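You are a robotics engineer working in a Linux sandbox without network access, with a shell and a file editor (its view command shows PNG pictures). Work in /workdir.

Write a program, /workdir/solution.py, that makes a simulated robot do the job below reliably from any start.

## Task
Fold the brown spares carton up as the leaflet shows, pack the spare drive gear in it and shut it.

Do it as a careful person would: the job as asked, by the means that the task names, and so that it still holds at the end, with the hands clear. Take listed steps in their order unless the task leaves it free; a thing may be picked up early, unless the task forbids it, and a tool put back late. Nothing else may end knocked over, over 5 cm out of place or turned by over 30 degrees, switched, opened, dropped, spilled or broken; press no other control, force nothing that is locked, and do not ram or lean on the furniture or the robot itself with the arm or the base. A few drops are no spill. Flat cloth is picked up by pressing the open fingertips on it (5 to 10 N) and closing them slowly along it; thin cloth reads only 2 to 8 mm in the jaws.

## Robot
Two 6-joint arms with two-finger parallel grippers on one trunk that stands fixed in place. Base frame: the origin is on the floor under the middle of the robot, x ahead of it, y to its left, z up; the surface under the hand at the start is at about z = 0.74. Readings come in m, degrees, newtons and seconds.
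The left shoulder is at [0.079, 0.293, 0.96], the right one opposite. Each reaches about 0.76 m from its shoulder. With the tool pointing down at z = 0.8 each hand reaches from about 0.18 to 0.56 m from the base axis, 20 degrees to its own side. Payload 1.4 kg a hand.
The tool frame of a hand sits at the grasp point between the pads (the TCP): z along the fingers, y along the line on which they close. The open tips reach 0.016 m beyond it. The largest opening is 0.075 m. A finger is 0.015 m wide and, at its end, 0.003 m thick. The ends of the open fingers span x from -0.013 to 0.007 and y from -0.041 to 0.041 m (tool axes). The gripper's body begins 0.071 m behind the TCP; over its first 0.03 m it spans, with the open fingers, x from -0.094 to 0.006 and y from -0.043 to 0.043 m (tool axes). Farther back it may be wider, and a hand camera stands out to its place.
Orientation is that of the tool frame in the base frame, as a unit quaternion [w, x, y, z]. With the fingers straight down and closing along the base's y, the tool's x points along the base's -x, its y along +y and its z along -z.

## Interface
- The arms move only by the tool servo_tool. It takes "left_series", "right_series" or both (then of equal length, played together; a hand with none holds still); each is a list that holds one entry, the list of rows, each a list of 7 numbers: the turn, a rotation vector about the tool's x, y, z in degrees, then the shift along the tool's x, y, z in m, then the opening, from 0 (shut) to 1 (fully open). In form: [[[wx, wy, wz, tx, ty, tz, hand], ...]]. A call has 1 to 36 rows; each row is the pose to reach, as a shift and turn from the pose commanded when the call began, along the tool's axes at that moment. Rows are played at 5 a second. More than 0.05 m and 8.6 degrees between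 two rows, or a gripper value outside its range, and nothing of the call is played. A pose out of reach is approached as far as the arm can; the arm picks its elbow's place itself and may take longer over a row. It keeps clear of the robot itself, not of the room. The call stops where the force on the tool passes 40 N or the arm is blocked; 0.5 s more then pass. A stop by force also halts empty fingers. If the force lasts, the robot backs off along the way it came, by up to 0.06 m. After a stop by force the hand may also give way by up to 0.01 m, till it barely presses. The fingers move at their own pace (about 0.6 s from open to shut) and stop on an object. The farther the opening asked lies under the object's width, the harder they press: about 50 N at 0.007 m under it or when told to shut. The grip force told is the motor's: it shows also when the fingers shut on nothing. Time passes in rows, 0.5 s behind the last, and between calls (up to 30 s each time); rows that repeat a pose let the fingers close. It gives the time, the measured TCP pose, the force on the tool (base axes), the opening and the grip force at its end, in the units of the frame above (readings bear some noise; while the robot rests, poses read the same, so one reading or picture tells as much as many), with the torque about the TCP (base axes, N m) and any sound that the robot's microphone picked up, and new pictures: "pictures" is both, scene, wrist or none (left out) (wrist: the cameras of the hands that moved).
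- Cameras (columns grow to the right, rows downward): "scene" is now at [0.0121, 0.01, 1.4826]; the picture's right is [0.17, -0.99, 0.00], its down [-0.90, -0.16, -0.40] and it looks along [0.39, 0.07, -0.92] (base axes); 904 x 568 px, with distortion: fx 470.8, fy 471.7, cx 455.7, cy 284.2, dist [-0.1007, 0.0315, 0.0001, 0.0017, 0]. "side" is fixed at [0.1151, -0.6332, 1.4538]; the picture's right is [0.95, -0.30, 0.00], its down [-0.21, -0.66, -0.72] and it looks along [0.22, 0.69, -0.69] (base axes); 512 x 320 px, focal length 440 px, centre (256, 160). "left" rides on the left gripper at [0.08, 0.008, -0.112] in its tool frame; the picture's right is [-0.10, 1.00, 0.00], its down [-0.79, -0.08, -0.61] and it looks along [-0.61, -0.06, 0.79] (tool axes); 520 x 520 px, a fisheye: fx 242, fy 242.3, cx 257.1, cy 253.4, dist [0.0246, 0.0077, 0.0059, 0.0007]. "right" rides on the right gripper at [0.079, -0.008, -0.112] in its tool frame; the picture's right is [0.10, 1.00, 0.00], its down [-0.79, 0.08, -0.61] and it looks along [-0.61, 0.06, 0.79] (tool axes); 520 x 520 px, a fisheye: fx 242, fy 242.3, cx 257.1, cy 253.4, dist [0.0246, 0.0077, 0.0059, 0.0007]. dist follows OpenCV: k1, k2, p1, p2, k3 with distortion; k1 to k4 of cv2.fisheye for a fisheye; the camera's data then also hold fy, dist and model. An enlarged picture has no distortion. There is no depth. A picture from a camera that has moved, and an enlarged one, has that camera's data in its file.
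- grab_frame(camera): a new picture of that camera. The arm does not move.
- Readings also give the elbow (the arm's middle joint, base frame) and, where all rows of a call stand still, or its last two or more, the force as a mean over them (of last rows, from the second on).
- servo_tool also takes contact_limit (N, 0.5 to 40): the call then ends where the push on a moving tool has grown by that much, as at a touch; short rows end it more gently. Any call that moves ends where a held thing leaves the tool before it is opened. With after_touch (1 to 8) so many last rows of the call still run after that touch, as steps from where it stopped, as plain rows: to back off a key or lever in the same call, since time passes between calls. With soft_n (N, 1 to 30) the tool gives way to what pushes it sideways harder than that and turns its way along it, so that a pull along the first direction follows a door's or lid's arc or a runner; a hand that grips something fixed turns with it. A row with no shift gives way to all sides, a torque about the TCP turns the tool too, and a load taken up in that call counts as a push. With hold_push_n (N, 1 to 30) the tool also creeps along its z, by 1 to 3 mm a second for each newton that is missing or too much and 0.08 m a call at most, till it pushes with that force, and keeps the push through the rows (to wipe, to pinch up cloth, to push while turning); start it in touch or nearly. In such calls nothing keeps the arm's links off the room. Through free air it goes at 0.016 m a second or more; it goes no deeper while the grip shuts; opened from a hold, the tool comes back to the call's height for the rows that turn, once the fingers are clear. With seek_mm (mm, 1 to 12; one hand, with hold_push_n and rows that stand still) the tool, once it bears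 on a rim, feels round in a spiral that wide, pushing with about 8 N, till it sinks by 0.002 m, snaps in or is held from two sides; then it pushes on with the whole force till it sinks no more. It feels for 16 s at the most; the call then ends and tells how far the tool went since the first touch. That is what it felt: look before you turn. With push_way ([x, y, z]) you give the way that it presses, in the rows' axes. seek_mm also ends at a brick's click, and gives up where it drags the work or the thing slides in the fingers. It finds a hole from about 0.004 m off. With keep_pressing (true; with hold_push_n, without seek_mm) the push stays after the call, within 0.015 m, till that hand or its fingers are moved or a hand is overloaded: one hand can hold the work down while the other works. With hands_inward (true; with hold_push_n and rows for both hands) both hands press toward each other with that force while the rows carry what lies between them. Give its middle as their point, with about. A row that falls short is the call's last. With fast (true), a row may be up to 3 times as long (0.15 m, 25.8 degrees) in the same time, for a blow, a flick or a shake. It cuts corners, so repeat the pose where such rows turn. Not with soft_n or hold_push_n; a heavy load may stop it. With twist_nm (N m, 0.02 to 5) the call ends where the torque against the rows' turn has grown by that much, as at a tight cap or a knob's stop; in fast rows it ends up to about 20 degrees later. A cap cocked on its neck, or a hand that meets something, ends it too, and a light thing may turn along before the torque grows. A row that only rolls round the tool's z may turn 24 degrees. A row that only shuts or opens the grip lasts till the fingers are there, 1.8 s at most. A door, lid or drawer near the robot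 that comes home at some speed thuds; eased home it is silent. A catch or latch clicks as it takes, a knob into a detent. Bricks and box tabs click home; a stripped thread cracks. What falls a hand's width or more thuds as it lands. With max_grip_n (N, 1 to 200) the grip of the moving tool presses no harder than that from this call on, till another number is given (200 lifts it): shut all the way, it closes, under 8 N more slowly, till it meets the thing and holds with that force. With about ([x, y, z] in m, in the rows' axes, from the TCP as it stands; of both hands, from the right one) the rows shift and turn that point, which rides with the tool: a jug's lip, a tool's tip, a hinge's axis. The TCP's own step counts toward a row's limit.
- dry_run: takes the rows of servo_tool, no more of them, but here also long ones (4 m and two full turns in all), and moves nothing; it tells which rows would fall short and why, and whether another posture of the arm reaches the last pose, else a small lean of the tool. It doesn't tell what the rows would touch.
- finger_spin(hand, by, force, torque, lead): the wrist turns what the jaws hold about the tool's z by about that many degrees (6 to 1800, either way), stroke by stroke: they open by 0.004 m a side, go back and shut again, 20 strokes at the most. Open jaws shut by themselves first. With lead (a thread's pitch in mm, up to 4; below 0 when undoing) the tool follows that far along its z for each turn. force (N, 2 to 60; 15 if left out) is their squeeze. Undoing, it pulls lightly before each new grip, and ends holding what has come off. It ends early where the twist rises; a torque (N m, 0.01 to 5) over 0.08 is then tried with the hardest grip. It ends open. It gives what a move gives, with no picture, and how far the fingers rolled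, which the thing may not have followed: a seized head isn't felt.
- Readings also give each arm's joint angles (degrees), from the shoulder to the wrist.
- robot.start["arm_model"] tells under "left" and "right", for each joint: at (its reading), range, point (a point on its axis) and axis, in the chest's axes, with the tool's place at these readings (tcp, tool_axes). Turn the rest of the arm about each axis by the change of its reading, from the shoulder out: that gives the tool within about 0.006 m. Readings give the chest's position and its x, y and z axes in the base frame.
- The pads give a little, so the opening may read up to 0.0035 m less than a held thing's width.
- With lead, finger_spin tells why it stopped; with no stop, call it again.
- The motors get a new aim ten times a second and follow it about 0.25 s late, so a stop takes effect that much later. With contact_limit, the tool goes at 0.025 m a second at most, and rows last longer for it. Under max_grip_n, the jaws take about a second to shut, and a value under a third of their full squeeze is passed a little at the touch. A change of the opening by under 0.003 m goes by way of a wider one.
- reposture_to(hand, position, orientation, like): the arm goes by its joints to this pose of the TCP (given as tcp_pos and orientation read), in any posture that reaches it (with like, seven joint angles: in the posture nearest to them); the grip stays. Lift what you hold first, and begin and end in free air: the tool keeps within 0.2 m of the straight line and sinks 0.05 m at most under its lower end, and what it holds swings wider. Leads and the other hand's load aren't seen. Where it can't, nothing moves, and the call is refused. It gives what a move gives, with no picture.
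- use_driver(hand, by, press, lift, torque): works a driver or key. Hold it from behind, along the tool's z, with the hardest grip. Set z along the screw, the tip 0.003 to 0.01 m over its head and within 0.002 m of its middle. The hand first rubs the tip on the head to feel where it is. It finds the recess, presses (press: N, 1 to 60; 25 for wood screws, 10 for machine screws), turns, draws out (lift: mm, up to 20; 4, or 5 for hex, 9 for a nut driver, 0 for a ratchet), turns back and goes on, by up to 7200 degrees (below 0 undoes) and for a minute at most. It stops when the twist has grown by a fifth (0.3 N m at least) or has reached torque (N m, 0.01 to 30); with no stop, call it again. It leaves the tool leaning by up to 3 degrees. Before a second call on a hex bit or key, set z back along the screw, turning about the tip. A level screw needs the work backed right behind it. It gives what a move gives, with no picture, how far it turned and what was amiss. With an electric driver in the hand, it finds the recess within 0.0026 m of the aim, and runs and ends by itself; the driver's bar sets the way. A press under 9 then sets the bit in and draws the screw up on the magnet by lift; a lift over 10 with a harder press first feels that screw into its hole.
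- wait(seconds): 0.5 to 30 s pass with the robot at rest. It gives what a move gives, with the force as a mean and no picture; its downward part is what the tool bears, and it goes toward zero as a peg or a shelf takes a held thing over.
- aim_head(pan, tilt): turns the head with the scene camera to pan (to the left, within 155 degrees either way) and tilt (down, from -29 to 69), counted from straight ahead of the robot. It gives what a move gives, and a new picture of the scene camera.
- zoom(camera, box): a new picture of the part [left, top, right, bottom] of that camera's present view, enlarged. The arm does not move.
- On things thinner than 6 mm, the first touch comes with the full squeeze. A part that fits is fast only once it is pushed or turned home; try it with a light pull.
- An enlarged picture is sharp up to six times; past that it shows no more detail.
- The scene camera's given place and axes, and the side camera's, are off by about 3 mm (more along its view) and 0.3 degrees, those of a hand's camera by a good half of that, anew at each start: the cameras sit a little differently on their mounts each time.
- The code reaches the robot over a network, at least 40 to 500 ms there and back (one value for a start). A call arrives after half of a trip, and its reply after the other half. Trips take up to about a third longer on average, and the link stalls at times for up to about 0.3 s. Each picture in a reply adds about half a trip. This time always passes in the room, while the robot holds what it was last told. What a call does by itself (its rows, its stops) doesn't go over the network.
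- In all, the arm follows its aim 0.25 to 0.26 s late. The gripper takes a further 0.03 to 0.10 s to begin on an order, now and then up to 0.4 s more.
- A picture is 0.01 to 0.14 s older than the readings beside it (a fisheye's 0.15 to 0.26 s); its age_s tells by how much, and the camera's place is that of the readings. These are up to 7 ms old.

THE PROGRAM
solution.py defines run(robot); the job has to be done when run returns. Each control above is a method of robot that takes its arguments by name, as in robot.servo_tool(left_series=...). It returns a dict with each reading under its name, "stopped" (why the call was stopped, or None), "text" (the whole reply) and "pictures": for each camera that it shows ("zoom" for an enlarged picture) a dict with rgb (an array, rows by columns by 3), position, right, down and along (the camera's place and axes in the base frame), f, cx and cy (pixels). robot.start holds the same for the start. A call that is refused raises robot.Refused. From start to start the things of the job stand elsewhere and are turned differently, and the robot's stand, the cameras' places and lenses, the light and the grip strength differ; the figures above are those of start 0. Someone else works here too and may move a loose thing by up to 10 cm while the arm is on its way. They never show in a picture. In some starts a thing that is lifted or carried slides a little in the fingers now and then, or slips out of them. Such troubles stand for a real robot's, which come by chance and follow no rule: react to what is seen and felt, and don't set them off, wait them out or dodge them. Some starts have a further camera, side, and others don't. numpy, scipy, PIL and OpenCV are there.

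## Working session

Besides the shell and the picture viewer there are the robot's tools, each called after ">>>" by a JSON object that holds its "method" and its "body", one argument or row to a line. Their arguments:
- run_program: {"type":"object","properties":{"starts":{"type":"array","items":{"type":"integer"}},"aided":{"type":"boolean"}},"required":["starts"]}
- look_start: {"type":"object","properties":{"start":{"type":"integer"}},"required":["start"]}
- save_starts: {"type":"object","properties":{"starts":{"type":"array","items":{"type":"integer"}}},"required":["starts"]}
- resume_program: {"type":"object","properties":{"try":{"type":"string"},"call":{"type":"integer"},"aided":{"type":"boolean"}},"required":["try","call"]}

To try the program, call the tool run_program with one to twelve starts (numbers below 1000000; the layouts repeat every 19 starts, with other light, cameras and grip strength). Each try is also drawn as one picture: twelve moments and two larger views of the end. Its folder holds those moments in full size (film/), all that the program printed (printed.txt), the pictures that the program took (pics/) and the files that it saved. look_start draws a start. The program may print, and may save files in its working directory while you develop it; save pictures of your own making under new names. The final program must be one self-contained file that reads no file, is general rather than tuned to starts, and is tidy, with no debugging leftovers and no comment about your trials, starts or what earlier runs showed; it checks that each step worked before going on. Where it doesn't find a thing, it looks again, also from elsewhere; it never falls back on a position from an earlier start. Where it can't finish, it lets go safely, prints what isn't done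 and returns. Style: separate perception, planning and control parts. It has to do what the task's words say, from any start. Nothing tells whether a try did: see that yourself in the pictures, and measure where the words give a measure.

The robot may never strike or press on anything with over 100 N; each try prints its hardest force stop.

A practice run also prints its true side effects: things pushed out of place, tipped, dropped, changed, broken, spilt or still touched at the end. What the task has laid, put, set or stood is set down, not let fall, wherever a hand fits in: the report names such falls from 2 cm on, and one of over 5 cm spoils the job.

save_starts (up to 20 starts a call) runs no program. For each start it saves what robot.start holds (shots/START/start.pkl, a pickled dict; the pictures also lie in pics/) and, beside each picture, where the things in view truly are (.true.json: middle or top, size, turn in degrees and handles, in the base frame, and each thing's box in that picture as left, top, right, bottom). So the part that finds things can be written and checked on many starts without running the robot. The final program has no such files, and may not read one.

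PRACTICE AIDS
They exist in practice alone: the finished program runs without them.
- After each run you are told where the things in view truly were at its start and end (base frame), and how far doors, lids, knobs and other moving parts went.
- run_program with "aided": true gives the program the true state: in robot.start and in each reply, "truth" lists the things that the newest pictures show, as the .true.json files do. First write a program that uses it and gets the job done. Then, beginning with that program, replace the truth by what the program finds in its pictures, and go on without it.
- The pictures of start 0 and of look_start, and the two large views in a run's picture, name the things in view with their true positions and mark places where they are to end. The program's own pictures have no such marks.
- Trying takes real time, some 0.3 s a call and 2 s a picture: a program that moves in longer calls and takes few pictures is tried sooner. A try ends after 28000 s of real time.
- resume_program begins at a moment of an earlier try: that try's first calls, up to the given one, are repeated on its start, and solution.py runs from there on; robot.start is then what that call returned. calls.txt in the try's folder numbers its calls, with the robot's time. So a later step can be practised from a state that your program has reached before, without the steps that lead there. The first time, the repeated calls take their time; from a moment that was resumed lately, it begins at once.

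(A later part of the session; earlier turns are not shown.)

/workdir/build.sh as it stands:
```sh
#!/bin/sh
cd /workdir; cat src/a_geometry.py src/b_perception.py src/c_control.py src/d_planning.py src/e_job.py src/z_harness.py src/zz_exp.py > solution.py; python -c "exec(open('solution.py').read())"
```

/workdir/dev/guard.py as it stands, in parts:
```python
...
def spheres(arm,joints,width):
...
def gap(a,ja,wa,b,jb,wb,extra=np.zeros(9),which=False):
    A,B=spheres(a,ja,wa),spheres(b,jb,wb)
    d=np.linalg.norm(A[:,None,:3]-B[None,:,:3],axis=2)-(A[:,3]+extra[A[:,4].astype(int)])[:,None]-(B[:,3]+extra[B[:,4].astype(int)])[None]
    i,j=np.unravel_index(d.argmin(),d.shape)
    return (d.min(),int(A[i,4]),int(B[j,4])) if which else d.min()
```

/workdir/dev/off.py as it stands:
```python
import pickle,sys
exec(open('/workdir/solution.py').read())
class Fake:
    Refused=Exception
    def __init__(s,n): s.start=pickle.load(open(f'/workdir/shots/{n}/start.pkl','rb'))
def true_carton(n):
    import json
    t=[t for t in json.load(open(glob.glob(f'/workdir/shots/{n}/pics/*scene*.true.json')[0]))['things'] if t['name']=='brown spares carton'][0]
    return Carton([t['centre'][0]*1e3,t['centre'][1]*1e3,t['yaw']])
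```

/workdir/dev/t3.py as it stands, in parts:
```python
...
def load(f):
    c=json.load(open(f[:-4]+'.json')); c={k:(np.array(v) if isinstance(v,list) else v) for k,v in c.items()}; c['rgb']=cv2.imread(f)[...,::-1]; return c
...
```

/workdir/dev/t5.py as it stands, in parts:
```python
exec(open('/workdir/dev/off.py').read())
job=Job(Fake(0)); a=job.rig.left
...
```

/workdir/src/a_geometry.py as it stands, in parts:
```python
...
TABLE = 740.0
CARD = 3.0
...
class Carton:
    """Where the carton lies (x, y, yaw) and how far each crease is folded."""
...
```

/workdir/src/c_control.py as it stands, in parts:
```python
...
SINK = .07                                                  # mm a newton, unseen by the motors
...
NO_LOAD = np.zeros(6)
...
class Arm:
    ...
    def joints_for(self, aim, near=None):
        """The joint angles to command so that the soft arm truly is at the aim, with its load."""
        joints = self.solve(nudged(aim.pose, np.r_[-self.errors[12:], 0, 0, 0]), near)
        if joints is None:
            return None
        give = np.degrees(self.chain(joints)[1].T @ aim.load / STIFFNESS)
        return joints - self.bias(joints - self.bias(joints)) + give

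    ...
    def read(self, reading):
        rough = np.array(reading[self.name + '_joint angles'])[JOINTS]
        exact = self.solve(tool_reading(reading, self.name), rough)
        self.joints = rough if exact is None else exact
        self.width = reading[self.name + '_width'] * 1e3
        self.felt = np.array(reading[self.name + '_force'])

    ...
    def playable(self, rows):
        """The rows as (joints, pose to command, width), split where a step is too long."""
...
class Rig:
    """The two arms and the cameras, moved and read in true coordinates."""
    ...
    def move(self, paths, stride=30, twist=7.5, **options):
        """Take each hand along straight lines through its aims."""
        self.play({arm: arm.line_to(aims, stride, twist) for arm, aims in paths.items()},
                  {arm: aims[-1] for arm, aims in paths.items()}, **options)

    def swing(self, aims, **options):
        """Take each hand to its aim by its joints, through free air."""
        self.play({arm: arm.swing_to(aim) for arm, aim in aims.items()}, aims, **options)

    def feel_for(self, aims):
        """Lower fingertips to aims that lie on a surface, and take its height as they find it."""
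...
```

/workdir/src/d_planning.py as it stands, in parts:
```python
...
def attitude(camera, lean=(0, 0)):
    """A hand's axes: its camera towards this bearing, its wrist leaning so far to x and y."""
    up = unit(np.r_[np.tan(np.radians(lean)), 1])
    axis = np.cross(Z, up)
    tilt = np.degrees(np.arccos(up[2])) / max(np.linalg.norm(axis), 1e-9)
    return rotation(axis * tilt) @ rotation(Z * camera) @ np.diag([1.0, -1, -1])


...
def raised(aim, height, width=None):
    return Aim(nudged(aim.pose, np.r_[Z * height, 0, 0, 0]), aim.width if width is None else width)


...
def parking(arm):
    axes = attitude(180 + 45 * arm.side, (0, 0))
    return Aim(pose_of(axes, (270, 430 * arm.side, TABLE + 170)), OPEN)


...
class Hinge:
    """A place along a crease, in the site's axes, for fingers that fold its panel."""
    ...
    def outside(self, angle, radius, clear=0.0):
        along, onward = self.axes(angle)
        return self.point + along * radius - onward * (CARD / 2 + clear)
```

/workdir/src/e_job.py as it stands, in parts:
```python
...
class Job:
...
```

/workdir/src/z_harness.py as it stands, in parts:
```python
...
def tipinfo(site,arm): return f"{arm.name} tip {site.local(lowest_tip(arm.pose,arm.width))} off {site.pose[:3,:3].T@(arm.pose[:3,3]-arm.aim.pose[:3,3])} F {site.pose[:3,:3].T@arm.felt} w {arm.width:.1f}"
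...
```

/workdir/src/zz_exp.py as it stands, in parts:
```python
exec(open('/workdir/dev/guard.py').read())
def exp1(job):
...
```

```bash
cd /workdir && cat > dev/t6.py <<'E'
exec(open('/workdir/dev/off.py').read()); exec(open('/workdir/dev/guard.py').read())
import re,collections
job=Job(Fake(13)); L,R=job.rig.arms
D=pickle.load(open('/workdir/runs/025_start13/guard.pkl','rb'))
print(collections.Counter(re.sub(r'[\d.]+','#',t)[:230] for _,_,t in D).most_common(12))
two=[(J,'other arm' in t) for J,g,t in D if len(J)==2 and not t.startswith('REF') and ('other arm' in t or 'every row' in t)]
mats=[]
for J,y in two:
    A,B=spheres(L,*J['left']),spheres(R,*J['right'])
    d=np.linalg.norm(A[:,None,:3]-B[None,:,:3],axis=2)-A[:,3][:,None]-B[:,3][None]
    mats.append([[d[A[:,4]==i][:,B[:,4]==j].min() for j in range(9)] for i in range(9)])
M=np.array(mats); y=np.array([y for _,y in two]); print(len(y),y.sum())
from scipy.optimize import minimize
def G(e): return (M-e[:,None]-e[None]).reshape(len(M),-1).min(1)
r=minimize(lambda e:np.logaddexp(0,np.where(y,1,-1)*G(e)/3).sum()+((e-8)**2).sum()/200,np.full(9,8.),method='Powell'); e=r.x; g=G(e)
print(e,'errors',((g<0)!=y).sum(),'worst blocked',np.sort(g[y])[-6:],'worst free',np.sort(g[~y])[:6])
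one=[(J,t) for J,g,t in D if len(J)==1 and not t.startswith('REF')]
rows=[]
for J,t in one:
    (n,v),=J.items(); S=spheres(L if n=='left' else R,*v); S=S[S[:,4]<8]; i=(S[:,0]-S[:,3]).argmin(); rows.append((S[i,0]-S[i,3],S[i,1],S[i,2]-TABLE,S[i,4],'body' in t))
rows=np.array(rows); 
for b in (1,0):
    r=rows[rows[:,4]==b]; r=r[np.argsort(r[:,0])]; print(b,len(r)); print((r[-22:] if b else r[:22]).T.round())
E
python dev/t6.py
```

```text
[('every row is in reach', 372), ('left hand would fall short: row # (row #: the arm would meet the other arm; short by # m and # degrees; another posture of the arm reaches the last pose)\nright hand would fall short: row # (row #: the arm would meet the other arm;', 35), ('left hand would fall short: row # (row #: joint # at its end (# is at the shoulder); short by # m and # degrees; another posture of the arm reaches the last pose)', 28), ('right hand would fall short: row # (row #: joint # at its end (# is at the shoulder); short by # m and # degrees; another posture of the arm reaches the last pose)', 28), ('left hand would fall short: row # (row #: the arm would meet the other arm; short by # m and # degrees; another posture of the arm reaches the last pose)', 14), ("right hand would fall short: row # (row #: the arm would meet the robot's body; short by # m and # degrees; no clear posture reaches the last pose from here)", 12), ("left hand would fall short: row # (row #: the arm would meet the robot's body; short by # m and # degrees; no clear posture reaches the last pose from here)", 7), ('right hand would fall short: row # (row #: the arm would meet the other arm; short by # m and # degrees; another posture of the arm reaches the last pose)', 5), ('left hand would fall short: row # (row #: joint # at its end (# is at the shoulder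); short by # m and # degrees; another posture of the arm reaches the last pose)\nright hand would fall short: row # (row #: joint # at its end (# is', 3), ("right hand would fall short: row # (row #: the arm would meet the robot's body; short by # m and # degrees; no clear posture reaches the last pose from here; it does with the tool turned by [-#, #, #] degrees about the base axes)", 3), ("right hand would fall short: row # (row #: the arm would meet the robot's body; short by # m and # degrees; no clear posture reaches the last pose from here; it does with the tool turned by [-#, #, -#] degrees about the base axes)", 3), ("left hand would fall short: row # (row #: the arm would meet the robot's body; short by # m and # degrees; no clear posture reaches the last pose from here; it does with the tool turned by [-#, #, -#] degrees about the base axes)", 2)]
344 56
[ -1.2  -2.7  -3.    2.5   9.4  23.5 -17.5   0.    8. ] errors 26 worst blocked [ 7.3  8.8  8.9 12.7 15.4 17.6] worst free [-15.  -13.7  -9.6  -8.   -6.9  -5.6]
1 27
[[ 111.  116.  122.  130.  131.  132.  132.  134.  136.  136.  137.  138.  139.  142.  142.  144.  155.  155.  156.  161.  169.  184.]
 [ 158.  -89. -109. -125.  -15.   55.  -66.  -80.  -30.   65.   81. -166.   60.   50.  170.   77. -233. -218.  118.  -57.    4.  123.]
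 [ 287.  269.  280.  131.  119.   29.  143.  204.   72.  194.  223.  198.  201.   35.  124.  105.  123.  161.  263.  190.  163.  133.]
 [   7.    7.    7.    2.    0.    0.    1.    2.    0.    2.    2.    2.    1.    0.    2.    0.    1.    2.    7.    1.    1.    1.]
 [   1.    1.    1.    1.    1.    1.    1.    1.    1.    1.    1.    1.    1.    1.    1.    1.    1.    1.    1.    1.    1.    1.]]
0 93
[[ 119.  123.  124.  125.  127.  131.  133.  133.  134.  135.  135.  135.  137.  137.  138.  140.  140.  142.  142.  142.  143.  143.]
 [ 145.  100.   71.  170. -136.  175.  146. -121.  165. -211. -232. -103.  -90.   95.   43.  -46.  260.  205.   45.   61.   63.  230.]
 [ 354.  339.  345.  323.  258.  141.  319.  142.  151.  174.  192.  153.  182.  136.  262.  231.  221.  376.  225.  210.  152.  378.]
 [   7.    7.    7.    7.    7.    2.    7.    1.    0.    2.    2.    2.    2.    2.    2.    2.    2.    7.    2.    2.    2.    7.]
 [   0.    0.    0.    0.    0.    0.    0.    0.    0.    0.    0.    0.    0.    0.    0.    0.    0.    0.    0.    0.    0.    0.]]
```

```bash
cd /workdir && cat > dev/t7.py <<'E'
exec(open('/workdir/dev/off.py').read())
import re
D=pickle.load(open('/workdir/runs/025_start13/guard.pkl','rb'))
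job=Job(Fake(13)); print([a.joints_for(parking(a)) for a in job.rig.arms])
n=0
for J,g,t in D:
    m=re.match(r'(\w+) hand would fall short: row (\d) \(row \d: joint (\d) at its end.*?short by (.*?);',t)
    if m and n<12: n+=1; print(m.groups(),J[m[1]][0])
print('ok',np.array([v[0] for J,g,t in D if 'every' in t for v in J.values()]).min(0),np.array([v[0] for J,g,t in D if 'every' in t for v in J.values()]).max(0))
E
python dev/t7.py
```

```text
[array([-33.7,   6.1, 114.2,  59.6,  90. ,  11.2]), array([-33.8,   6.1, 114.3,  59.6,  90. ,  11.2])]
('left', '2', '6', '0.087 m and 119.0 degrees') [ 50.4  22.8 108.8  61.   95.  -91.1]
('right', '2', '6', '0.102 m and 103.0 degrees') [  42.4   23.3  118.8   20.3   89.2 -109.3]
('right', '2', '6', '0.117 m and 110.0 degrees') [  39.3   33.2   89.9   54.9   67.2 -110.8]
('left', '2', '6', '0.111 m and 114.0 degrees') [  46.4   39.2   79.9   74.5   85.5 -106. ]
('right', '2', '6', '0.116 m and 112.0 degrees') [ 40.5  16.3 121.2  10.4  70.1 -92.5]
('right', '2', '6', '0.101 m and 97.0 degrees') [  43.6    6.5  135.3    6.    61.4 -106.1]
('left', '2', '6', '0.11 m and 104.0 degrees') [  48.9   30.1  119.3   18.8   85.9 -107.9]
('left', '2', '6', '0.082 m and 98.0 degrees') [ 39.4  -5.7 154.6  -9.9  67.4 -95.3]
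('left', '2', '6', '0.095 m and 109.0 degrees') [ 55.4  15.7 113.7  48.5 102.6 -96.6]
('right', '2', '6', '0.112 m and 103.0 degrees') [  44.9   18.2  132.4    1.7   55.2 -101.2]
('left', '2', '6', '0.122 m and 121.0 degrees') [ 57.8  32.8 101.3  52.4  85.6 -92.6]
('left', '2', '6', '0.089 m and 113.0 degrees') [ 44.3  11.3 121.7  40.4  85.5 -98.9]
ok [  -4.1  -28.    35.6  -26.4   42.8 -109.3] [ 69.7  73.6 154.3  83.  116.5 109.9]
```

```bash
cd /workdir && cat > dev/sim.py <<'E'
exec(open('/workdir/dev/off.py').read()); exec(open('/workdir/dev/guard.py').read())
EXTRA=np.array([-1.2,-2.7,-3.,2.5,9.4,23.5,-17.5,0.,8.])
def fplay(self,rows,aims,**kw):
    tr={a:a.playable(t) for a,t in rows.items()}; n=max(map(len,tr.values())); worst=(999,); body=999; far=0; mg=(99,)
    for i in range(n):
        J={a:(tr[a][min(i,len(tr[a])-1)][0],tr[a][min(i,len(tr[a])-1)][2]) if a in tr else (a.commanded,a.aim.width) for a in self.arms}
        worst=min(worst,gap(self.left,*J[self.left],self.right,*J[self.right],EXTRA,True))
        for a in tr:
            S=spheres(a,*J[a]); S=S[S[:,4]<5]; body=min(body,(S[:,0]-S[:,3]).min()); far=max(far,(S[:,0]+S[:,3]-np.maximum(S[:,2]-TABLE,0)*.25).max())
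            m=np.minimum(J[a][0]-a.limits[:,0],a.limits[:,1]-J[a][0]); m[2]-=25; mg=min(mg,(m.min(),a.name[0]+str(m.argmin()+1)))
    for a in tr: a.commanded=a.joints=tr[a][-1][0]; a.width=tr[a][-1][2]
    for a,aim in aims.items(): a.aim=aim
    fr=[f for f in traceback.extract_stack() if f.name not in('fplay','move','swing','<module>')][-1]
    flag='!!' if worst[0]<20 or body<165 or mg[0]<8 else '  '
    if flag=='!!' or VERB: print(f'{flag} {fr.name}:{fr.lineno} rows {n} gap {worst[0]:.0f}{worst[1:]} body {body:.0f} far {far:.0f} margin {mg[0]:.0f} {mg[1]}')
VERB=True
Rig.play=fplay
Rig.feel_for=lambda self,aims:self.move(aims)
def say(*a): pass
class Rob(Fake):
    def __getattr__(s,k): return lambda **kw:None
def fake_job(place,n=13):
    job=Job(Rob(n)); job.carton=Carton(place)
    for a in job.rig.arms: a.aim=parking(a); a.commanded=a.joints=a.joints_for(a.aim)
    return job
E
cat > src/zz_exp.py <<'E'
def hold(job,arm,at,camera,lean,force=(0,0,-25)):
    rig,site=job.rig,job.site
    axes=attitude(camera,lean)
    aim=site.aim((*at,CARD),axes,0)
    rig.swing({arm:raised(aim,60)})
    rig.move({arm:[raised(aim,6),aim,site.aim((*at,CARD-1),axes,0,force=np.multiply(force,(0,0,.6)),rows=2),site.aim((*at,CARD+force[2]*SINK),axes,0,force=force,rows=2)]},settle=1)
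    say('hold',tipinfo(site,arm))
def exp1(job):
    rig,site=job.rig,job.site; W,Hd=job.front,job.back
    s=-1; y0=-35; h=Hinge((s*76.5,y0,1.5),s*X)
    axes=attitude(-90,(s*7,-15))
    def A(tip,force=(0,0,0),rows=1,w=40): return site.aim(tip,axes,w,s*X,force,rows)
    rig.swing({W:raised(A((s*140,y0,0)),60)})
    hold(job,Hd,(35,48),-50,(0,20),(-4,0,-25))
    rig.feel_for({W:A((s*139,y0,0))}); say(tipinfo(site,W))
    rig.move({W:[A((s*139,y0,0),(0,0,-2)),A((s*131.5,y0,0),(-s*2,0,-2),2),A((s*131.5,y0,0),(-s*9,0,-2),3)]}); say(tipinfo(site,W))
    def arc(t,r,radial,below=0):
        al,on=h.axes(t); return A(h.outside(t,r)-Z*below,-radial*al+on*150/r)
    rig.move({W:[arc(t,55,9) for t in (8,20,30)]}); say('30',tipinfo(site,W))
    rig.move({W:[A(h.outside(30,55),rows=1),A((s*141,y0,25)),A((s*141,y0,0),(0,0,-1))]}); say('back',tipinfo(site,W))
    rig.move({W:[A((s*131.5,y0,0),(-s*7,0,-1),3)]}); say('0',tipinfo(site,W))
    rig.move({W:[arc(t,55,7) for t in (8,18,28)]}); say('28',tipinfo(site,W))
    rig.move({W:[arc(38,55,4,4),arc(48,55,2,9),arc(60,48,1),arc(75,40,0),arc(90,37,0)]}); say('90',tipinfo(site,W))
    for top,wait in ((120,0),(150,0),(175,0),(175,10),(175,30)):
        rig.move({W:[arc(t,37,0) for t in np.arange(top%10+60,top+1,10)]}); say(top,tipinfo(site,W))
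        if wait: rig.robot.wait(seconds=wait); say('waited')
        rig.move({W:[arc(t,37,0)._replace(load=NO_LOAD) for t in np.arange(top-10,55,-15)]+[A((s*118,y0,30))]}); say('rest',tipinfo(site,W))
    rig.robot.wait(seconds=20); say('waited',tipinfo(site,W))
STAGES=['survey','arrange','exp1']
E
./build.sh; python -c "
exec(open('dev/sim.py').read()); exp1(fake_job([305,-14,181]))"
```

```text
   exp1:1005 rows 17 gap 361(1, 0) body 200 far 481 margin 28 l4
   hold:997 rows 9 gap 65(1, 6) body 190 far 369 margin 16 r3
   hold:998 rows 7 gap 43(1, 6) body 186 far 340 margin 13 r3Traceback (most recent call last):
  File "<string>", line 2, in <module>
    exec(open('dev/sim.py').read()); exp1(fake_job([305,-14,181]))
                                     ~~~~^^^^^^^^^^^^^^^^^^^^^^^^^
  File "<string>", line 1007, in exp1
  File "<string>", line 18, in <lambda>
  File "<string>", line 647, in move
  File "<string>", line 521, in line_to
AttributeError: 'numpy.ndarray' object has no attribute 'pose'
```

```bash
cd /workdir && sed -i 's/m\[2\]-=25;/m[2]=min(m[2],J[a][0][2]-25);/; s/self.move(aims)$/self.move({a:[m] for a,m in aims.items()})/' dev/sim.py && python -c "
exec(open('dev/sim.py').read()); exp1(fake_job([305,-14,181]))"
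```

```text
   exp1:1005 rows 17 gap 361(1, 0) body 200 far 481 margin 28 l4
   hold:997 rows 9 gap 65(1, 6) body 190 far 369 margin 33 r4
   hold:998 rows 7 gap 43(1, 6) body 186 far 340 margin 36 r6
   <lambda>:18 rows 3 gap 47(1, 6) body 390 far 457 margin 33 l4
   exp1:1008 rows 6 gap 59(1, 6) body 349 far 456 margin 35 l4
   exp1:1011 rows 3 gap 48(1, 6) body 343 far 426 margin 32 l4
   exp1:1012 rows 4 gap 46(1, 6) body 360 far 459 margin 35 l4
   exp1:1013 rows 3 gap 59(1, 6) body 357 far 448 margin 37 l4
   exp1:1014 rows 3 gap 47(1, 6) body 350 far 430 margin 33 l4
   exp1:1015 rows 5 gap 42(1, 5) body 316 far 418 margin 35 l4
   exp1:1017 rows 7 gap 41(1, 5) body 298 far 396 margin 40 l4
   exp1:1019 rows 5 gap 40(1, 5) body 316 far 428 margin 39 l4
   exp1:1017 rows 10 gap 41(1, 5) body 289 far 396 margin 40 l4
   exp1:1019 rows 7 gap 40(1, 5) body 300 far 428 margin 39 l4
   exp1:1017 rows 12 gap 39(5, 6) body 288 far 393 margin 40 l4
   exp1:1019 rows 9 gap 40(1, 5) body 292 far 428 margin 39 l4
   exp1:1017 rows 12 gap 39(5, 6) body 288 far 393 margin 40 l4
   exp1:1019 rows 9 gap 40(1, 5) body 292 far 428 margin 39 l4
   exp1:1017 rows 12 gap 39(5, 6) body 288 far 393 margin 40 l4
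   exp1:1019 rows 9 gap 40(1, 5) body 292 far 428 margin 39 l4
```

>>> {"method": "resume_program", "body": {
  "try": "019_start13",
  "call": 21,
  "aided": true
}}

```text
start 13: the program ran to its end; ended at 171 s after 25 calls; force stops 0; side effects: spares carton is still touched; picture: runs/026_start13/film.png
truly, at the start (base frame, m): brown spares carton middle [0.319, -0.048, 0.741], turned -177.0 degrees; spare drive gear middle [0.301, 0.349, 0.759], turned 88.0 degrees; brown spares carton inside top [0.319, -0.05, 0.743], turned -177.0 degrees; brown spares carton right side middle [0.215, -0.054, 0.741], turned to -0.0 degrees (shut 90.0, open 0.0); brown spares carton back wall middle [0.323, -0.137, 0.741], turned to -0.0 degrees (shut 90.0, open 0.0); brown spares carton right back ear middle [0.22, -0.141, 0.741], turned to 0.0 degrees (shut 90.0, open 0.0); brown spares carton front wall middle [0.314, 0.041, 0.741], turned to -0.0 degrees (shut 90.0, open 0.0); brown spares carton right front ear middle [0.211, 0.034, 0.741], turned to -0.0 degrees (shut 90.0, open 0.0); brown spares carton wall top middle [0.313, 0.072, 0.741], turned to -0.0 degrees (shut 90.0, open 0.0); brown spares carton inner wall middle [0.311, 0.102, 0.741], turned to -0.0 degrees (shut 90.0, open 0.0); brown spares carton left side middle [0.423, -0.043, 0.741], turned to -0.0 degrees (shut 90.0, open 0.0); brown spares carton lid middle [0.328, -0.221, 0.741], turned to -0.0 degrees (shut 90.0, open 0.0); brown spares carton left back ear middle [0.427, -0.13, 0.741], turned to 0.0 degrees (shut 90.0, open 0.0); brown spares carton right lid wing middle [0.236, -0.229, 0.741], turned to 0.0 degrees (shut 90.0, open 0.0); brown spares carton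 left front ear middle [0.418, 0.045, 0.741], turned to -0.0 degrees (shut 90.0, open 0.0); brown spares carton left lid wing middle [0.42, -0.219, 0.741], turned to 0.0 degrees (shut 90.0, open 0.0)
truly, at the end (base frame, m): brown spares carton middle [0.317, -0.013, 0.741], turned -178.0 degrees; brown spares carton inside top [0.317, -0.015, 0.743], turned -178.0 degrees; brown spares carton left side middle [0.396, -0.011, 0.769], turned to 84.4 degrees (shut 90.0, open 0.0); brown spares carton left front ear middle [0.414, 0.069, 0.767], turned to -44.3 degrees (shut 90.0, open 0.0); brown spares carton back wall middle [0.32, -0.102, 0.741], turned to 0.2 degrees (shut 90.0, open 0.0); brown spares carton right back ear middle [0.216, -0.104, 0.742], turned to 0.3 degrees (shut 90.0, open 0.0); brown spares carton right side middle [0.213, -0.017, 0.742], turned to 0.3 degrees (shut 90.0, open 0.0); brown spares carton left back ear middle [0.419, -0.089, 0.767], turned to -44.3 degrees (shut 90.0, open 0.0); brown spares carton front wall middle [0.314, 0.076, 0.742], turned to -0.0 degrees (shut 90.0, open 0.0); brown spares carton lid middle [0.323, -0.186, 0.742], turned to -0.1 degrees (shut 90.0, open 0.0); brown spares carton right lid wing middle [0.231, -0.192, 0.742], turned to 0.0 degrees (shut 90.0, open 0.0); brown spares carton wall top middle [0.313, 0.107, 0.742], turned to -0.0 degrees (shut 90.0, open 0.0); brown spares carton right front ear middle [0.21, 0.071, 0.742], turned to -0.0 degrees (shut 90.0, open 0.0); brown spares carton inner wall middle [0.312, 0.137, 0.742], turned to -0.0 degrees (shut 90.0, open 0.0); brown spares carton left lid wing middle [0.415, -0.186, 0.742], turned to 0.0 degrees (shut 90.0, open 0.0); carton leaflet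 middle [0.597, -0.036, 0.873], turned -87.0 degrees
truly, parts that move: brown spares carton right side turns from 90 (shut) to 0 (open) degrees: -0 at the start, -0 to 0.3 on the way, 0.3 at the end; brown spares carton back wall turns from 90 (shut) to 0 (open) degrees: -0 at the start, -0 to 0.2 on the way, 0.2 at the end; brown spares carton right back ear turns from 90 (shut) to 0 (open) degrees: 0 at the start, 0 to 0.3 on the way, 0.3 at the end; brown spares carton front wall turns from 90 (shut) to 0 (open) degrees: -0 at the start, -0 to -0 on the way, -0 at the end; brown spares carton right front ear turns from 90 (shut) to 0 (open) degrees: -0 at the start, -0 to -0 on the way, -0 at the end; brown spares carton wall top turns from 90 (shut) to 0 (open) degrees: -0 at the start, -0 to -0 on the way, -0 at the end; brown spares carton inner wall turns from 90 (shut) to 0 (open) degrees: -0 at the start, -0 to -0 on the way, -0 at the end; brown spares carton left side turns from 90 (shut) to 0 (open) degrees: -0 at the start, -0 to 160.7 on the way, 84.4 at the end
ft tip [-128.5  -32.3   -0.1] off [5.  2.7 0.6] F [-10.8   0.6   4.1] w 40.7 | [317. -15. 741.] -179.0 t0 
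[28 72s] 30 left tip [-123.8  -33.    23.1] off [ 3.1  2.  -4. ] F [-9.2  0.  -3.2] w 40.7 | [316. -14. 741.] -178.0 t0 LS=24
[29 74s] back left tip [-142.5  -33.8    1.5] off [0.5 1.2 1.8] F [ 6.9 -4.3  1.7] w 40.1 | [316. -14. 741.] -178.0 t0 LS=6
[30 76s] 0 left tip [-128.2  -31.7    0.4] off [5.1 3.3 1.1] F [-9.4  1.5  2.1] w 40.5 | [316. -14. 741.] -178.0 t0 LS=5
[31 77s] 28 left tip [-122.3  -32.5   22.2] off [ 5.4  2.4 -3.3] F [-9.6  1.5 -2. ] w 40.5 | [316. -14. 741.] -178.0 t0 LS=28
[32 79s] 90 left tip [-82.7 -32.4  37.2] off [-2.4  2.5 -1.2] F [-4.3  2.4  0.5] w 40.3 | [316. -14. 741.] -178.0 t0 LS=82
[33 81s] 120 left tip [-59.8 -33.   33.5] off [ 1.4  1.8 -0.4] F [-5.6  2.3  1.8] w 40.3 | [316. -14. 741.] -178.0 t0 LS=117
[34 83s] rest left tip [-121.6  -34.9   31.7] off [-1.6  0.   1.9] F [ 5.3 -4.   0.6] w 40.1 | [316. -14. 741.] -178.0 t0 LS=58
[35 86s] 150 left tip [-50.3 -33.9  23.2] off [-2.8  1.2  1.9] F [-2.7  0.3  9.6] w 40.1 | [316. -14. 741.] -178.0 t0 LFE=-6 LBE=-6 LS=138
[36 88s] rest left tip [-119.5  -34.4   30.7] off [0.6 0.6 0.9] F [ 4.9 -3.3  0.3] w 40.1 | [316. -14. 741.] -178.0 t0 LFE=-1 LBE=-1 LS=71
[37 92s] 175 left tip [-55.  -33.5  14.6] off [-12.2   1.6   7.5] F [-1.  -2.5 21.7] w 40.1 | [316. -14. 741.] -178.0 t0 LFE=-16 LBE=-16 LS=142
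[38 94s] rest left tip [-120.1  -33.7   30.4] off [-0.   1.3  0.6] F [ 5.1 -3.3  1.1] w 40.1 | [316. -14. 741.] -178.0 t0 LFE=-4 LBE=-4 LS=78
[39 98s] 175 left tip [-50.2 -34.7  16.7] off [-7.8  0.5 10. ] F [-1.4 -2.3 24. ] w 39.9 | [316. -14. 741.] -178.0 t0 LFE=-20 LBE=-20 LS=145
[40 109s] waited | [316. -14. 741.] -178.0 t0 LFE=-68 LBE=-68 LS=158
[41 111s] rest left tip [-118.1  -34.4   31.6] off [1.9 0.6 1.9] F [ 4.5 -2.2  0.4] w 40.1 | [316. -14. 741.] -178.0 t0 LFE=-36 LBE=-36 LS=86
[42 115s] 175 left tip [-39.2 -36.9  12.9] off [ 2.2 -1.6  7.1] F [ 1.9 -3.8 18.2] w 39.7 | [316. -14. 741.] -178.0 t0 LFE=-75 LBE=-75 LS=160
[43 146s] waited | [317. -13. 741.] -178.0 t0 LFE=-78 LBE=-77 LS=161
[44 148s] rest left tip [-120.2  -33.9   32.1] off [-0.2  1.1  2.4] F [ 5.3 -2.6  0.2] w 40.1 | [317. -13. 741.] -178.0 t0 LFE=-44 LBE=-44 LS=84
[45 169s] waited left tip [-120.2  -33.9   32.1] off [-0.2  1.1  2.4] F [ 5.3 -2.6  0.2] w 40.1 | [317. -13. 741.] -178.0 t0 LFE=-44 LBE=-44 LS=84
  cpu 0.3
[46 171s] CHECKPOINT after exp1 call 46 | [317. -13. 741.] -178.0 t0 LFE=-44 LBE=-44 LS=84
```

```bash
cd /workdir && python - <<'E'
s=open('src/zz_exp.py').read()
a=s.index("def exp1"); 
s=s[:a]+'''def exp1(job):
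    rig,site=job.rig,job.site; W,Hd=job.front,job.back
    h=Hinge((0,-61.5,1.5),-Y)
    def A(tip,force=(0,0,0),rows=1,lean=5,w=40): return site.aim(tip,attitude(0,(0,-lean)),w,-Y,force,rows)
    rig.swing({W:raised(A((0,-184,0)),60)})
    hold(job,Hd,(0,20),0,(0,25),(0,-4,-25))
    rig.feel_for({W:A((0,-184,0))}); say(tipinfo(site,W))
    for tilt in (0,1.3):
        rig.move({W:[A((0,-184,0),(0,0,-2)),A((0,-175.5,0),(0,2,-2),2),A((0,-175.5,0),(0,8,-2),3)]}); say(tipinfo(site,W))
        for t in (8,13,18,23,28,34):
            al,on=h.axes(t)
            rig.move({W:[A(h.outside(t,114),-8*al+on*1.7,lean=5-tilt*t)]}); say(t,tipinfo(site,W))
        rig.move({W:[A(h.outside(t,114),lean=5-tilt*t),A((0,-190,60)),A((0,-186,0))]}); say('back')
STAGES=['survey','arrange','exp1']
'''
open('src/zz_exp.py','w').write(s)
E
./build.sh;  python -c "
exec(open('dev/sim.py').read()); VERB=False; exp1(fake_job([305,-14,181]))"
```

```text
!! exp1:1011 rows 1 gap 1(5, 5) body 207 far 375 margin 27 l4
!! exp1:1011 rows 2 gap -25(5, 5) body 206 far 376 margin 16 l4
!! exp1:1012 rows 10 gap -17(5, 5) body 202 far 372 margin 12 l4
```

```bash
cd /workdir && sed -i 's/hold(job,Hd,(0,20),0,(0,25)/hold(job,Hd,(0,55),-20,(0,28)/; s/for tilt in (0,1.3)/for tilt in (0,1.0)/' src/zz_exp.py && ./build.sh;  python -c "
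exec(open('dev/sim.py').read()); VERB=False; exp1(fake_job([305,-14,181]))"
```

```text
(no output)
```

>>> {"method": "resume_program", "body": {
  "try": "019_start13",
  "call": 21,
  "aided": true
}}

```text
start 13: the program ran to its end; ended at 92 s after 22 calls; force stops 0; side effects: spares carton is still touched; picture: runs/027_start13/film.png
truly, at the start (base frame, m): brown spares carton middle [0.319, -0.048, 0.741], turned -177.0 degrees; spare drive gear middle [0.301, 0.349, 0.759], turned 88.0 degrees; brown spares carton inside top [0.319, -0.05, 0.743], turned -177.0 degrees; brown spares carton right side middle [0.215, -0.054, 0.741], turned to -0.0 degrees (shut 90.0, open 0.0); brown spares carton back wall middle [0.323, -0.137, 0.741], turned to -0.0 degrees (shut 90.0, open 0.0); brown spares carton right back ear middle [0.22, -0.141, 0.741], turned to 0.0 degrees (shut 90.0, open 0.0); brown spares carton front wall middle [0.314, 0.041, 0.741], turned to -0.0 degrees (shut 90.0, open 0.0); brown spares carton right front ear middle [0.211, 0.034, 0.741], turned to -0.0 degrees (shut 90.0, open 0.0); brown spares carton wall top middle [0.313, 0.072, 0.741], turned to -0.0 degrees (shut 90.0, open 0.0); brown spares carton inner wall middle [0.311, 0.102, 0.741], turned to -0.0 degrees (shut 90.0, open 0.0); brown spares carton left side middle [0.423, -0.043, 0.741], turned to -0.0 degrees (shut 90.0, open 0.0); brown spares carton lid middle [0.328, -0.221, 0.741], turned to -0.0 degrees (shut 90.0, open 0.0); brown spares carton left back ear middle [0.427, -0.13, 0.741], turned to 0.0 degrees (shut 90.0, open 0.0); brown spares carton right lid wing middle [0.236, -0.229, 0.741], turned to 0.0 degrees (shut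 90.0, open 0.0); brown spares carton left front ear middle [0.418, 0.045, 0.741], turned to -0.0 degrees (shut 90.0, open 0.0); brown spares carton left lid wing middle [0.42, -0.219, 0.741], turned to 0.0 degrees (shut 90.0, open 0.0)
truly, at the end (base frame, m): brown spares carton middle [0.317, -0.014, 0.741], turned -179.0 degrees; spare drive gear middle [0.301, 0.349, 0.759], turned 88.0 degrees; brown spares carton inside top [0.317, -0.016, 0.743], turned -179.0 degrees; brown spares carton inner wall middle [0.313, 0.136, 0.742], turned to 0.2 degrees (shut 90.0, open 0.0); brown spares carton back wall middle [0.319, -0.103, 0.742], turned to 0.4 degrees (shut 90.0, open 0.0); brown spares carton wall top middle [0.314, 0.106, 0.742], turned to -0.0 degrees (shut 90.0, open 0.0); brown spares carton front wall middle [0.315, 0.075, 0.742], turned to 0.0 degrees (shut 90.0, open 0.0); brown spares carton right back ear middle [0.215, -0.104, 0.742], turned to 0.5 degrees (shut 90.0, open 0.0); brown spares carton left back ear middle [0.423, -0.099, 0.742], turned to 0.5 degrees (shut 90.0, open 0.0); brown spares carton lid middle [0.32, -0.187, 0.742], turned to -0.2 degrees (shut 90.0, open 0.0); brown spares carton right side middle [0.212, -0.017, 0.742], turned to 0.1 degrees (shut 90.0, open 0.0); brown spares carton left side middle [0.421, -0.012, 0.742], turned to 0.1 degrees (shut 90.0, open 0.0); brown spares carton left front ear middle [0.419, 0.076, 0.742], turned to 0.1 degrees (shut 90.0, open 0.0); brown spares carton right front ear middle [0.211, 0.071, 0.742], turned to -0.0 degrees (shut 90.0, open 0.0); brown spares carton right lid wing middle [0.229, -0.192, 0.742], turned to 0.0 degrees (shut 90.0, open 0.0); brown spares carton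 left lid wing middle [0.412, -0.188, 0.742], turned to 0.0 degrees (shut 90.0, open 0.0)
truly, parts that move: brown spares carton right side turns from 90 (shut) to 0 (open) degrees: -0 at the start, -0 to 0.1 on the way, 0.1 at the end; brown spares carton back wall turns from 90 (shut) to 0 (open) degrees: -0 at the start, -0 to 0.4 on the way, 0.4 at the end; brown spares carton right back ear turns from 90 (shut) to 0 (open) degrees: 0 at the start, 0 to 0.5 on the way, 0.5 at the end; brown spares carton front wall turns from 90 (shut) to 0 (open) degrees: -0 at the start, -0 to 11.3 on the way, 0 at the end; brown spares carton right front ear turns from 90 (shut) to 0 (open) degrees: -0 at the start, -0 to -0 on the way, -0 at the end; brown spares carton wall top turns from 90 (shut) to 0 (open) degrees: -0 at the start, -0.2 to 11.6 on the way, -0 at the end; brown spares carton inner wall turns from 90 (shut) to 0 (open) degrees: -0 at the start, -0 to 10.7 on the way, 0.2 at the end; brown spares carton left side turns from 90 (shut) to 0 (open) degrees: -0 at the start, -0 to 0.1 on the way, 0.1 at the end
resumed /workdir/state/57.5_0.295_-0.165.pkl [ 0.   0.3  0.   0.1 -0.1  0.1  0. ]
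[24 65s] hold right tip [ 1.3 58.4 -0.8] off [ 0.7  1.7 -1.1] F [-1.3  6.9 27.6] w 0.0 | [317. -15. 741.] -179.0 t0 
   touch left 0.8 9.3
[26 67s] left tip [  -5.6 -184.7   -0.8] off [-0.7  1.3  2.6] F [ 2.1 -1.6 12.1] w 39.9 | [317. -15. 741.] -179.0 t0 
[27 69s] left tip [   4.1 -174.6    0.2] off [-0.9  3.   0.6] F [-2.3 -7.   0.2] w 40.7 | [317. -15. 741.] -179.0 t0 
[28 70s] 8 left tip [   4.  -173.4   16. ] off [-0.8  3.4  0.5] F [-1.4 -7.1 -2.4] w 40.7 | [317. -15. 741.] -179.0 t0 FW=4 WT=4 IW=3
[29 72s] 13 left tip [   3.7 -171.7   25.5] off [-1.1  3.4  0.3] F [-2.8 -4.7  0.1] w 40.7 | [317. -15. 741.] -179.0 t0 FW=7 WT=6 IW=6
[30 73s] 18 left tip [   3.6 -168.7   34.7] off [-1.3  3.7 -0.1] F [-1.3 -5.5 -2. ] w 40.5 | [317. -15. 741.] -179.0 t0 FW=9 WT=9 IW=8
[31 74s] 23 left tip [  -5.6 -151.6   45.2] off [-0.8 16.   2.3] F [-0.8 -0.2 -0.6] w 40.1 | [317. -15. 741.] -179.0 t0 
[32 75s] 28 left tip [   2.1 -141.7   54.1] off [-3.2 21.2  2.6] F [-3.2  1.3 -1.9] w 40.1 | [317. -15. 741.] -179.0 t0 
[33 76s] 34 left tip [   2.4 -136.6   64.1] off [-3.  20.3  2.2] F [ 2.1 -1.7 -1.8] w 40.1 | [317. -15. 741.] -179.0 t0 
[34 78s] back | [317. -14. 741.] -179.0 t0 
[35 80s] left tip [  -4. -175.    0.] off [0.9 2.7 0.5] F [ 1.  -6.6  2.9] w 40.7 | [317. -14. 741.] -179.0 t0 
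[36 82s] 8 left tip [  -4.7 -129.5   13.9] off [ 0.3  2.6 -0.1] F [ 3.1 -9.3  1.4] w 40.7 | [317. -14. 741.] -179.0 t0 FW=4 WT=4 IW=3
[37 83s] 13 left tip [   5.  -127.5   20.2] off [0.1 3.2 0.2] F [-1.7 -6.  -0.2] w 40.7 | [317. -14. 741.] -179.0 t0 FW=6 WT=7 IW=6
[38 84s] 18 left tip [   4.7 -125.    25.4] off [-0.1  3.7 -0.7] F [ 1.1 -7.8  1.8] w 40.7 | [317. -14. 741.] -179.0 t0 FW=8 WT=10 IW=9
[39 85s] 23 left tip [   4.5 -122.    30.6] off [-0.3  4.3 -1.4] F [ 2.8 -9.   3.6] w 40.5 | [317. -14. 741.] -179.0 t0 FW=11 WT=12 IW=11
[40 86s] 28 left tip [   1.4 -102.5   32.2] off [-2.6 19.5 -6.3] F [ 2.7 -3.5  1.9] w 40.1 | [317. -14. 741.] -179.0 t0 
[41 87s] 34 left tip [  1.9 -93.3  35. ] off [ -2.   23.9 -10. ] F [ 2.6 -1.9  0.3] w 40.1 | [317. -14. 741.] -179.0 t0 
[42 90s] back | [317. -14. 741.] -179.0 t0 
  cpu 0.2
[43 91s] CHECKPOINT after exp1 call 43 | [317. -14. 741.] -179.0 t0
```

```bash
cd /workdir && python - <<'E'
s=open('src/zz_exp.py').read()
a=s.index("def exp1"); 
s=s[:a]+'''def exp1(job):
    rig,site=job.rig,job.site; W,Hd=job.front,job.back
    h=Hinge((0,-120,1.5),-Y)
    def A(tip,force=(0,0,0),rows=1,lean=4,w=60): return site.aim(tip,attitude(0,(0,-lean)),w,-Y,force,rows)
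    rig.swing({W:raised(A((0,-184,0)),60)})
    hold(job,Hd,(0,40),-20,(0,22),(0,-7,-26))
    rig.feel_for({W:A((0,-184,0))}); say(tipinfo(site,W))
    for R,ts in ((16,(10,20,28,36,42)),(10,(10,20,30,40,50))):
        rig.move({W:[A((0,-184,0),(0,0,-2)),A((0,-175.5,0),(0,2,-2),2),A((0,-175.5,0),(0,R,-2),3)]}); say(tipinfo(site,W))
        for t in ts:
            al,on=h.axes(t)
            rig.move({W:[A(h.outside(t,55.5),-R*al+on*min(.2*t+1,6))]}); say(t,tipinfo(site,W))
        rig.move({W:[A(h.outside(t,55.5),rows=2),A((0,-190,35)),A((0,-186,0))]}); say('back')
STAGES=['survey','arrange','exp1']
'''
open('src/zz_exp.py','w').write(s)
E
./build.sh;  python -c "
exec(open('dev/sim.py').read()); VERB=False; exp1(fake_job([305,-14,181]))"
```

```text
(no output)
```

>>> {"method": "resume_program", "body": {
  "try": "019_start13",
  "call": 21,
  "aided": true
}}

```text
start 13: the program ran to its end; ended at 88 s after 20 calls; force stops 0; side effects: spares carton is still touched; spares carton inner is still touched; picture: runs/028_start13/film.png
truly, at the start (base frame, m): brown spares carton middle [0.319, -0.048, 0.741], turned -177.0 degrees; spare drive gear middle [0.301, 0.349, 0.759], turned 88.0 degrees; brown spares carton inside top [0.319, -0.05, 0.743], turned -177.0 degrees; brown spares carton right side middle [0.215, -0.054, 0.741], turned to -0.0 degrees (shut 90.0, open 0.0); brown spares carton back wall middle [0.323, -0.137, 0.741], turned to -0.0 degrees (shut 90.0, open 0.0); brown spares carton right back ear middle [0.22, -0.141, 0.741], turned to 0.0 degrees (shut 90.0, open 0.0); brown spares carton front wall middle [0.314, 0.041, 0.741], turned to -0.0 degrees (shut 90.0, open 0.0); brown spares carton right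 front ear middle [0.211, 0.034, 0.741], turned to -0.0 degrees (shut 90.0, open 0.0); brown spares carton wall top middle [0.313, 0.072, 0.741], turned to -0.0 degrees (shut 90.0, open 0.0); brown spares carton inner wall middle [0.311, 0.102, 0.741], turned to -0.0 degrees (shut 90.0, open 0.0); brown spares carton left side middle [0.423, -0.043, 0.741], turned to -0.0 degrees (shut 90.0, open 0.0); brown spares carton lid middle [0.328, -0.221, 0.741], turned to -0.0 degrees (shut 90.0, open 0.0); brown spares carton left back ear middle [0.427, -0.13, 0.741], turned to 0.0 degrees (shut 90.0, open 0.0); brown spares carton right lid wing middle [0.236, -0.229, 0.741], turned to 0.0 degrees (shut 90.0, open 0.0); brown spares carton left front ear middle [0.418, 0.045, 0.741], turned to -0.0 degrees (shut 90.0, open 0.0); brown spares carton left lid wing middle [0.42, -0.219, 0.741], turned to 0.0 degrees (shut 90.0, open 0.0)
truly, at the end (base frame, m): brown spares carton middle [0.317, -0.015, 0.741], turned -179.0 degrees; spare drive gear middle [0.301, 0.349, 0.759], turned 88.0 degrees; brown spares carton inside top [0.317, -0.016, 0.743], turned -179.0 degrees; brown spares carton inner wall middle [0.313, 0.133, 0.754], turned to 22.5 degrees (shut 90.0, open 0.0); brown spares carton wall top middle [0.314, 0.105, 0.742], turned to 3.8 degrees (shut 90.0, open 0.0); brown spares carton back wall middle [0.319, -0.104, 0.741], turned to 0.1 degrees (shut 90.0, open 0.0); brown spares carton front wall middle [0.314, 0.075, 0.742], turned to 0.0 degrees (shut 90.0, open 0.0); brown spares carton right back ear middle [0.215, -0.105, 0.742], turned to 0.1 degrees (shut 90.0, open 0.0); brown spares carton right side middle [0.212, -0.017, 0.742], turned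 to 0.1 degrees (shut 90.0, open 0.0); brown spares carton left back ear middle [0.423, -0.1, 0.742], turned to 0.1 degrees (shut 90.0, open 0.0); brown spares carton left side middle [0.421, -0.012, 0.742], turned to 0.1 degrees (shut 90.0, open 0.0); brown spares carton left front ear middle [0.419, 0.075, 0.742], turned to 0.0 degrees (shut 90.0, open 0.0); brown spares carton lid middle [0.321, -0.188, 0.742], turned to 0.0 degrees (shut 90.0, open 0.0); brown spares carton right front ear middle [0.211, 0.07, 0.742], turned to 0.0 degrees (shut 90.0, open 0.0); brown spares carton right lid wing middle [0.229, -0.193, 0.742], turned to 0.0 degrees (shut 90.0, open 0.0); brown spares carton left lid wing middle [0.413, -0.189, 0.742], turned to 0.0 degrees (shut 90.0, open 0.0)
truly, parts that move: brown spares carton right side turns from 90 (shut) to 0 (open) degrees: -0 at the start, -0 to 0.1 on the way, 0.1 at the end; brown spares carton back wall turns from 90 (shut) to 0 (open) degrees: -0 at the start, -0 to 0.1 on the way, 0.1 at the end; brown spares carton right back ear turns from 90 (shut) to 0 (open) degrees: 0 at the start, 0 to 0.1 on the way, 0.1 at the end; brown spares carton front wall turns from 90 (shut) to 0 (open) degrees: -0 at the start, -0.1 to 3.9 on the way, 0 at the end; brown spares carton right front ear turns from 90 (shut) to 0 (open) degrees: -0 at the start, -0 to -0 on the way, 0 at the end; brown spares carton wall top turns from 90 (shut) to 0 (open) degrees: -0 at the start, -0 to 16.3 on the way, 3.8 at the end; brown spares carton inner wall turns from 90 (shut) to 0 (open) degrees: -0 at the start, -0 to 50.3 on the way, 22.5 at the end; brown spares carton left side turns from 90 (shut) to 0 (open) degrees: -0 at the start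, -0 to 0.1 on the way, 0.1 at the end
resumed /workdir/state/57.5_0.295_-0.165.pkl [ 0.   0.3  0.   0.1 -0.1  0.1  0. ]
[24 64s] hold right tip [ 1.5 42.6 -0.1] off [ 0.7  0.8 -0.5] F [ 0.2  8.7 28.7] w 0.0 | [317. -15. 741.] -179.0 t0 
   touch left 0.8 11.2
[26 67s] left tip [  -6.3 -184.9   -0.9] off [-1.4  1.   2.6] F [ 2.8 -1.2 13.7] w 59.9 | [317. -15. 741.] -179.0 t0 
[27 69s] left tip [   3.6 -172.1    0.8] off [-1.4  5.7  1.6] F [ -0.9 -15.   -1.1] w 61.4 | [317. -15. 741.] -179.0 t0 
[28 70s] 10 left tip [   3.6 -171.7   10.6] off [-1.3  5.7  1.6] F [ -1.5 -13.7  -1.9] w 61.4 | [317. -15. 741.] -179.0 t0 FW=4 WT=2 IW=1
[29 72s] 20 left tip [   3.7 -169.1   20. ] off [-1.4  5.8  1.6] F [ -2.3 -12.7  -0.3] w 61.2 | [317. -15. 741.] -179.0 t0 WT=10 IW=10
[30 73s] 28 left tip [   3.8 -166.2   26.8] off [-1.2  5.8  1.3] F [  1.5 -14.1   1.6] w 61.2 | [317. -15. 741.] -179.0 t0 WT=14 IW=14
[31 74s] 36 left tip [   3.6 -162.8   32.7] off [-1.3  5.3  0.6] F [ -1.  -12.2   3.1] w 61.2 | [317. -15. 741.] -179.0 t0 WT=15 IW=21
[32 75s] 42 left tip [   3.6 -159.5   36.7] off [-1.3  4.9  0. ] F [ -2.4 -11.8   5.5] w 61.2 | [317. -15. 741.] -179.0 t0 WT=15 IW=27
[33 77s] back | [317. -15. 741.] -179.0 t0 WT=1 IW=8
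[34 79s] left tip [   3.8 -172.8    0.2] off [-1.1  4.9  1. ] F [-2.4 -9.9  2.2] w 61.0 | [317. -15. 741.] -179.0 t0 WT=1 IW=8
[35 80s] 10 left tip [   3.8 -170.7    9.8] off [-1.1  6.3  0.8] F [-2.1 -8.1  0.3] w 60.8 | [317. -15. 741.] -179.0 t0 WT=5 IW=14
[36 81s] 20 left tip [   3.2 -166.5   19.6] off [-1.9  8.2  1.4] F [-0.9 -7.9  0.3] w 60.8 | [317. -15. 741.] -179.0 t0 WT=10 IW=21
[37 82s] 30 left tip [   3.4 -160.4   29.1] off [-1.8 10.1  2.4] F [-2.9 -5.   2. ] w 60.8 | [317. -15. 741.] -179.0 t0 WT=15 IW=28
[38 83s] 40 left tip [   3.3 -154.    34.7] off [-2.  11.   0.1] F [-1.5 -6.6  0. ] w 60.6 | [317. -15. 741.] -179.0 t0 WT=16 IW=36
[39 84s] 50 left tip [  -5.9 -139.    41.7] off [-1.5 18.5  1.1] F [ 0.3 -2.4  0.5] w 60.2 | [317. -15. 741.] -179.0 t0 FW=4 WT=16 IW=50
[40 86s] back | [317. -15. 741.] -179.0 t0 WT=4 IW=22
  cpu 0.2
[41 88s] CHECKPOINT after exp1 call 41 | [317. -15. 741.] -179.0 t0 WT=4 IW=22
```

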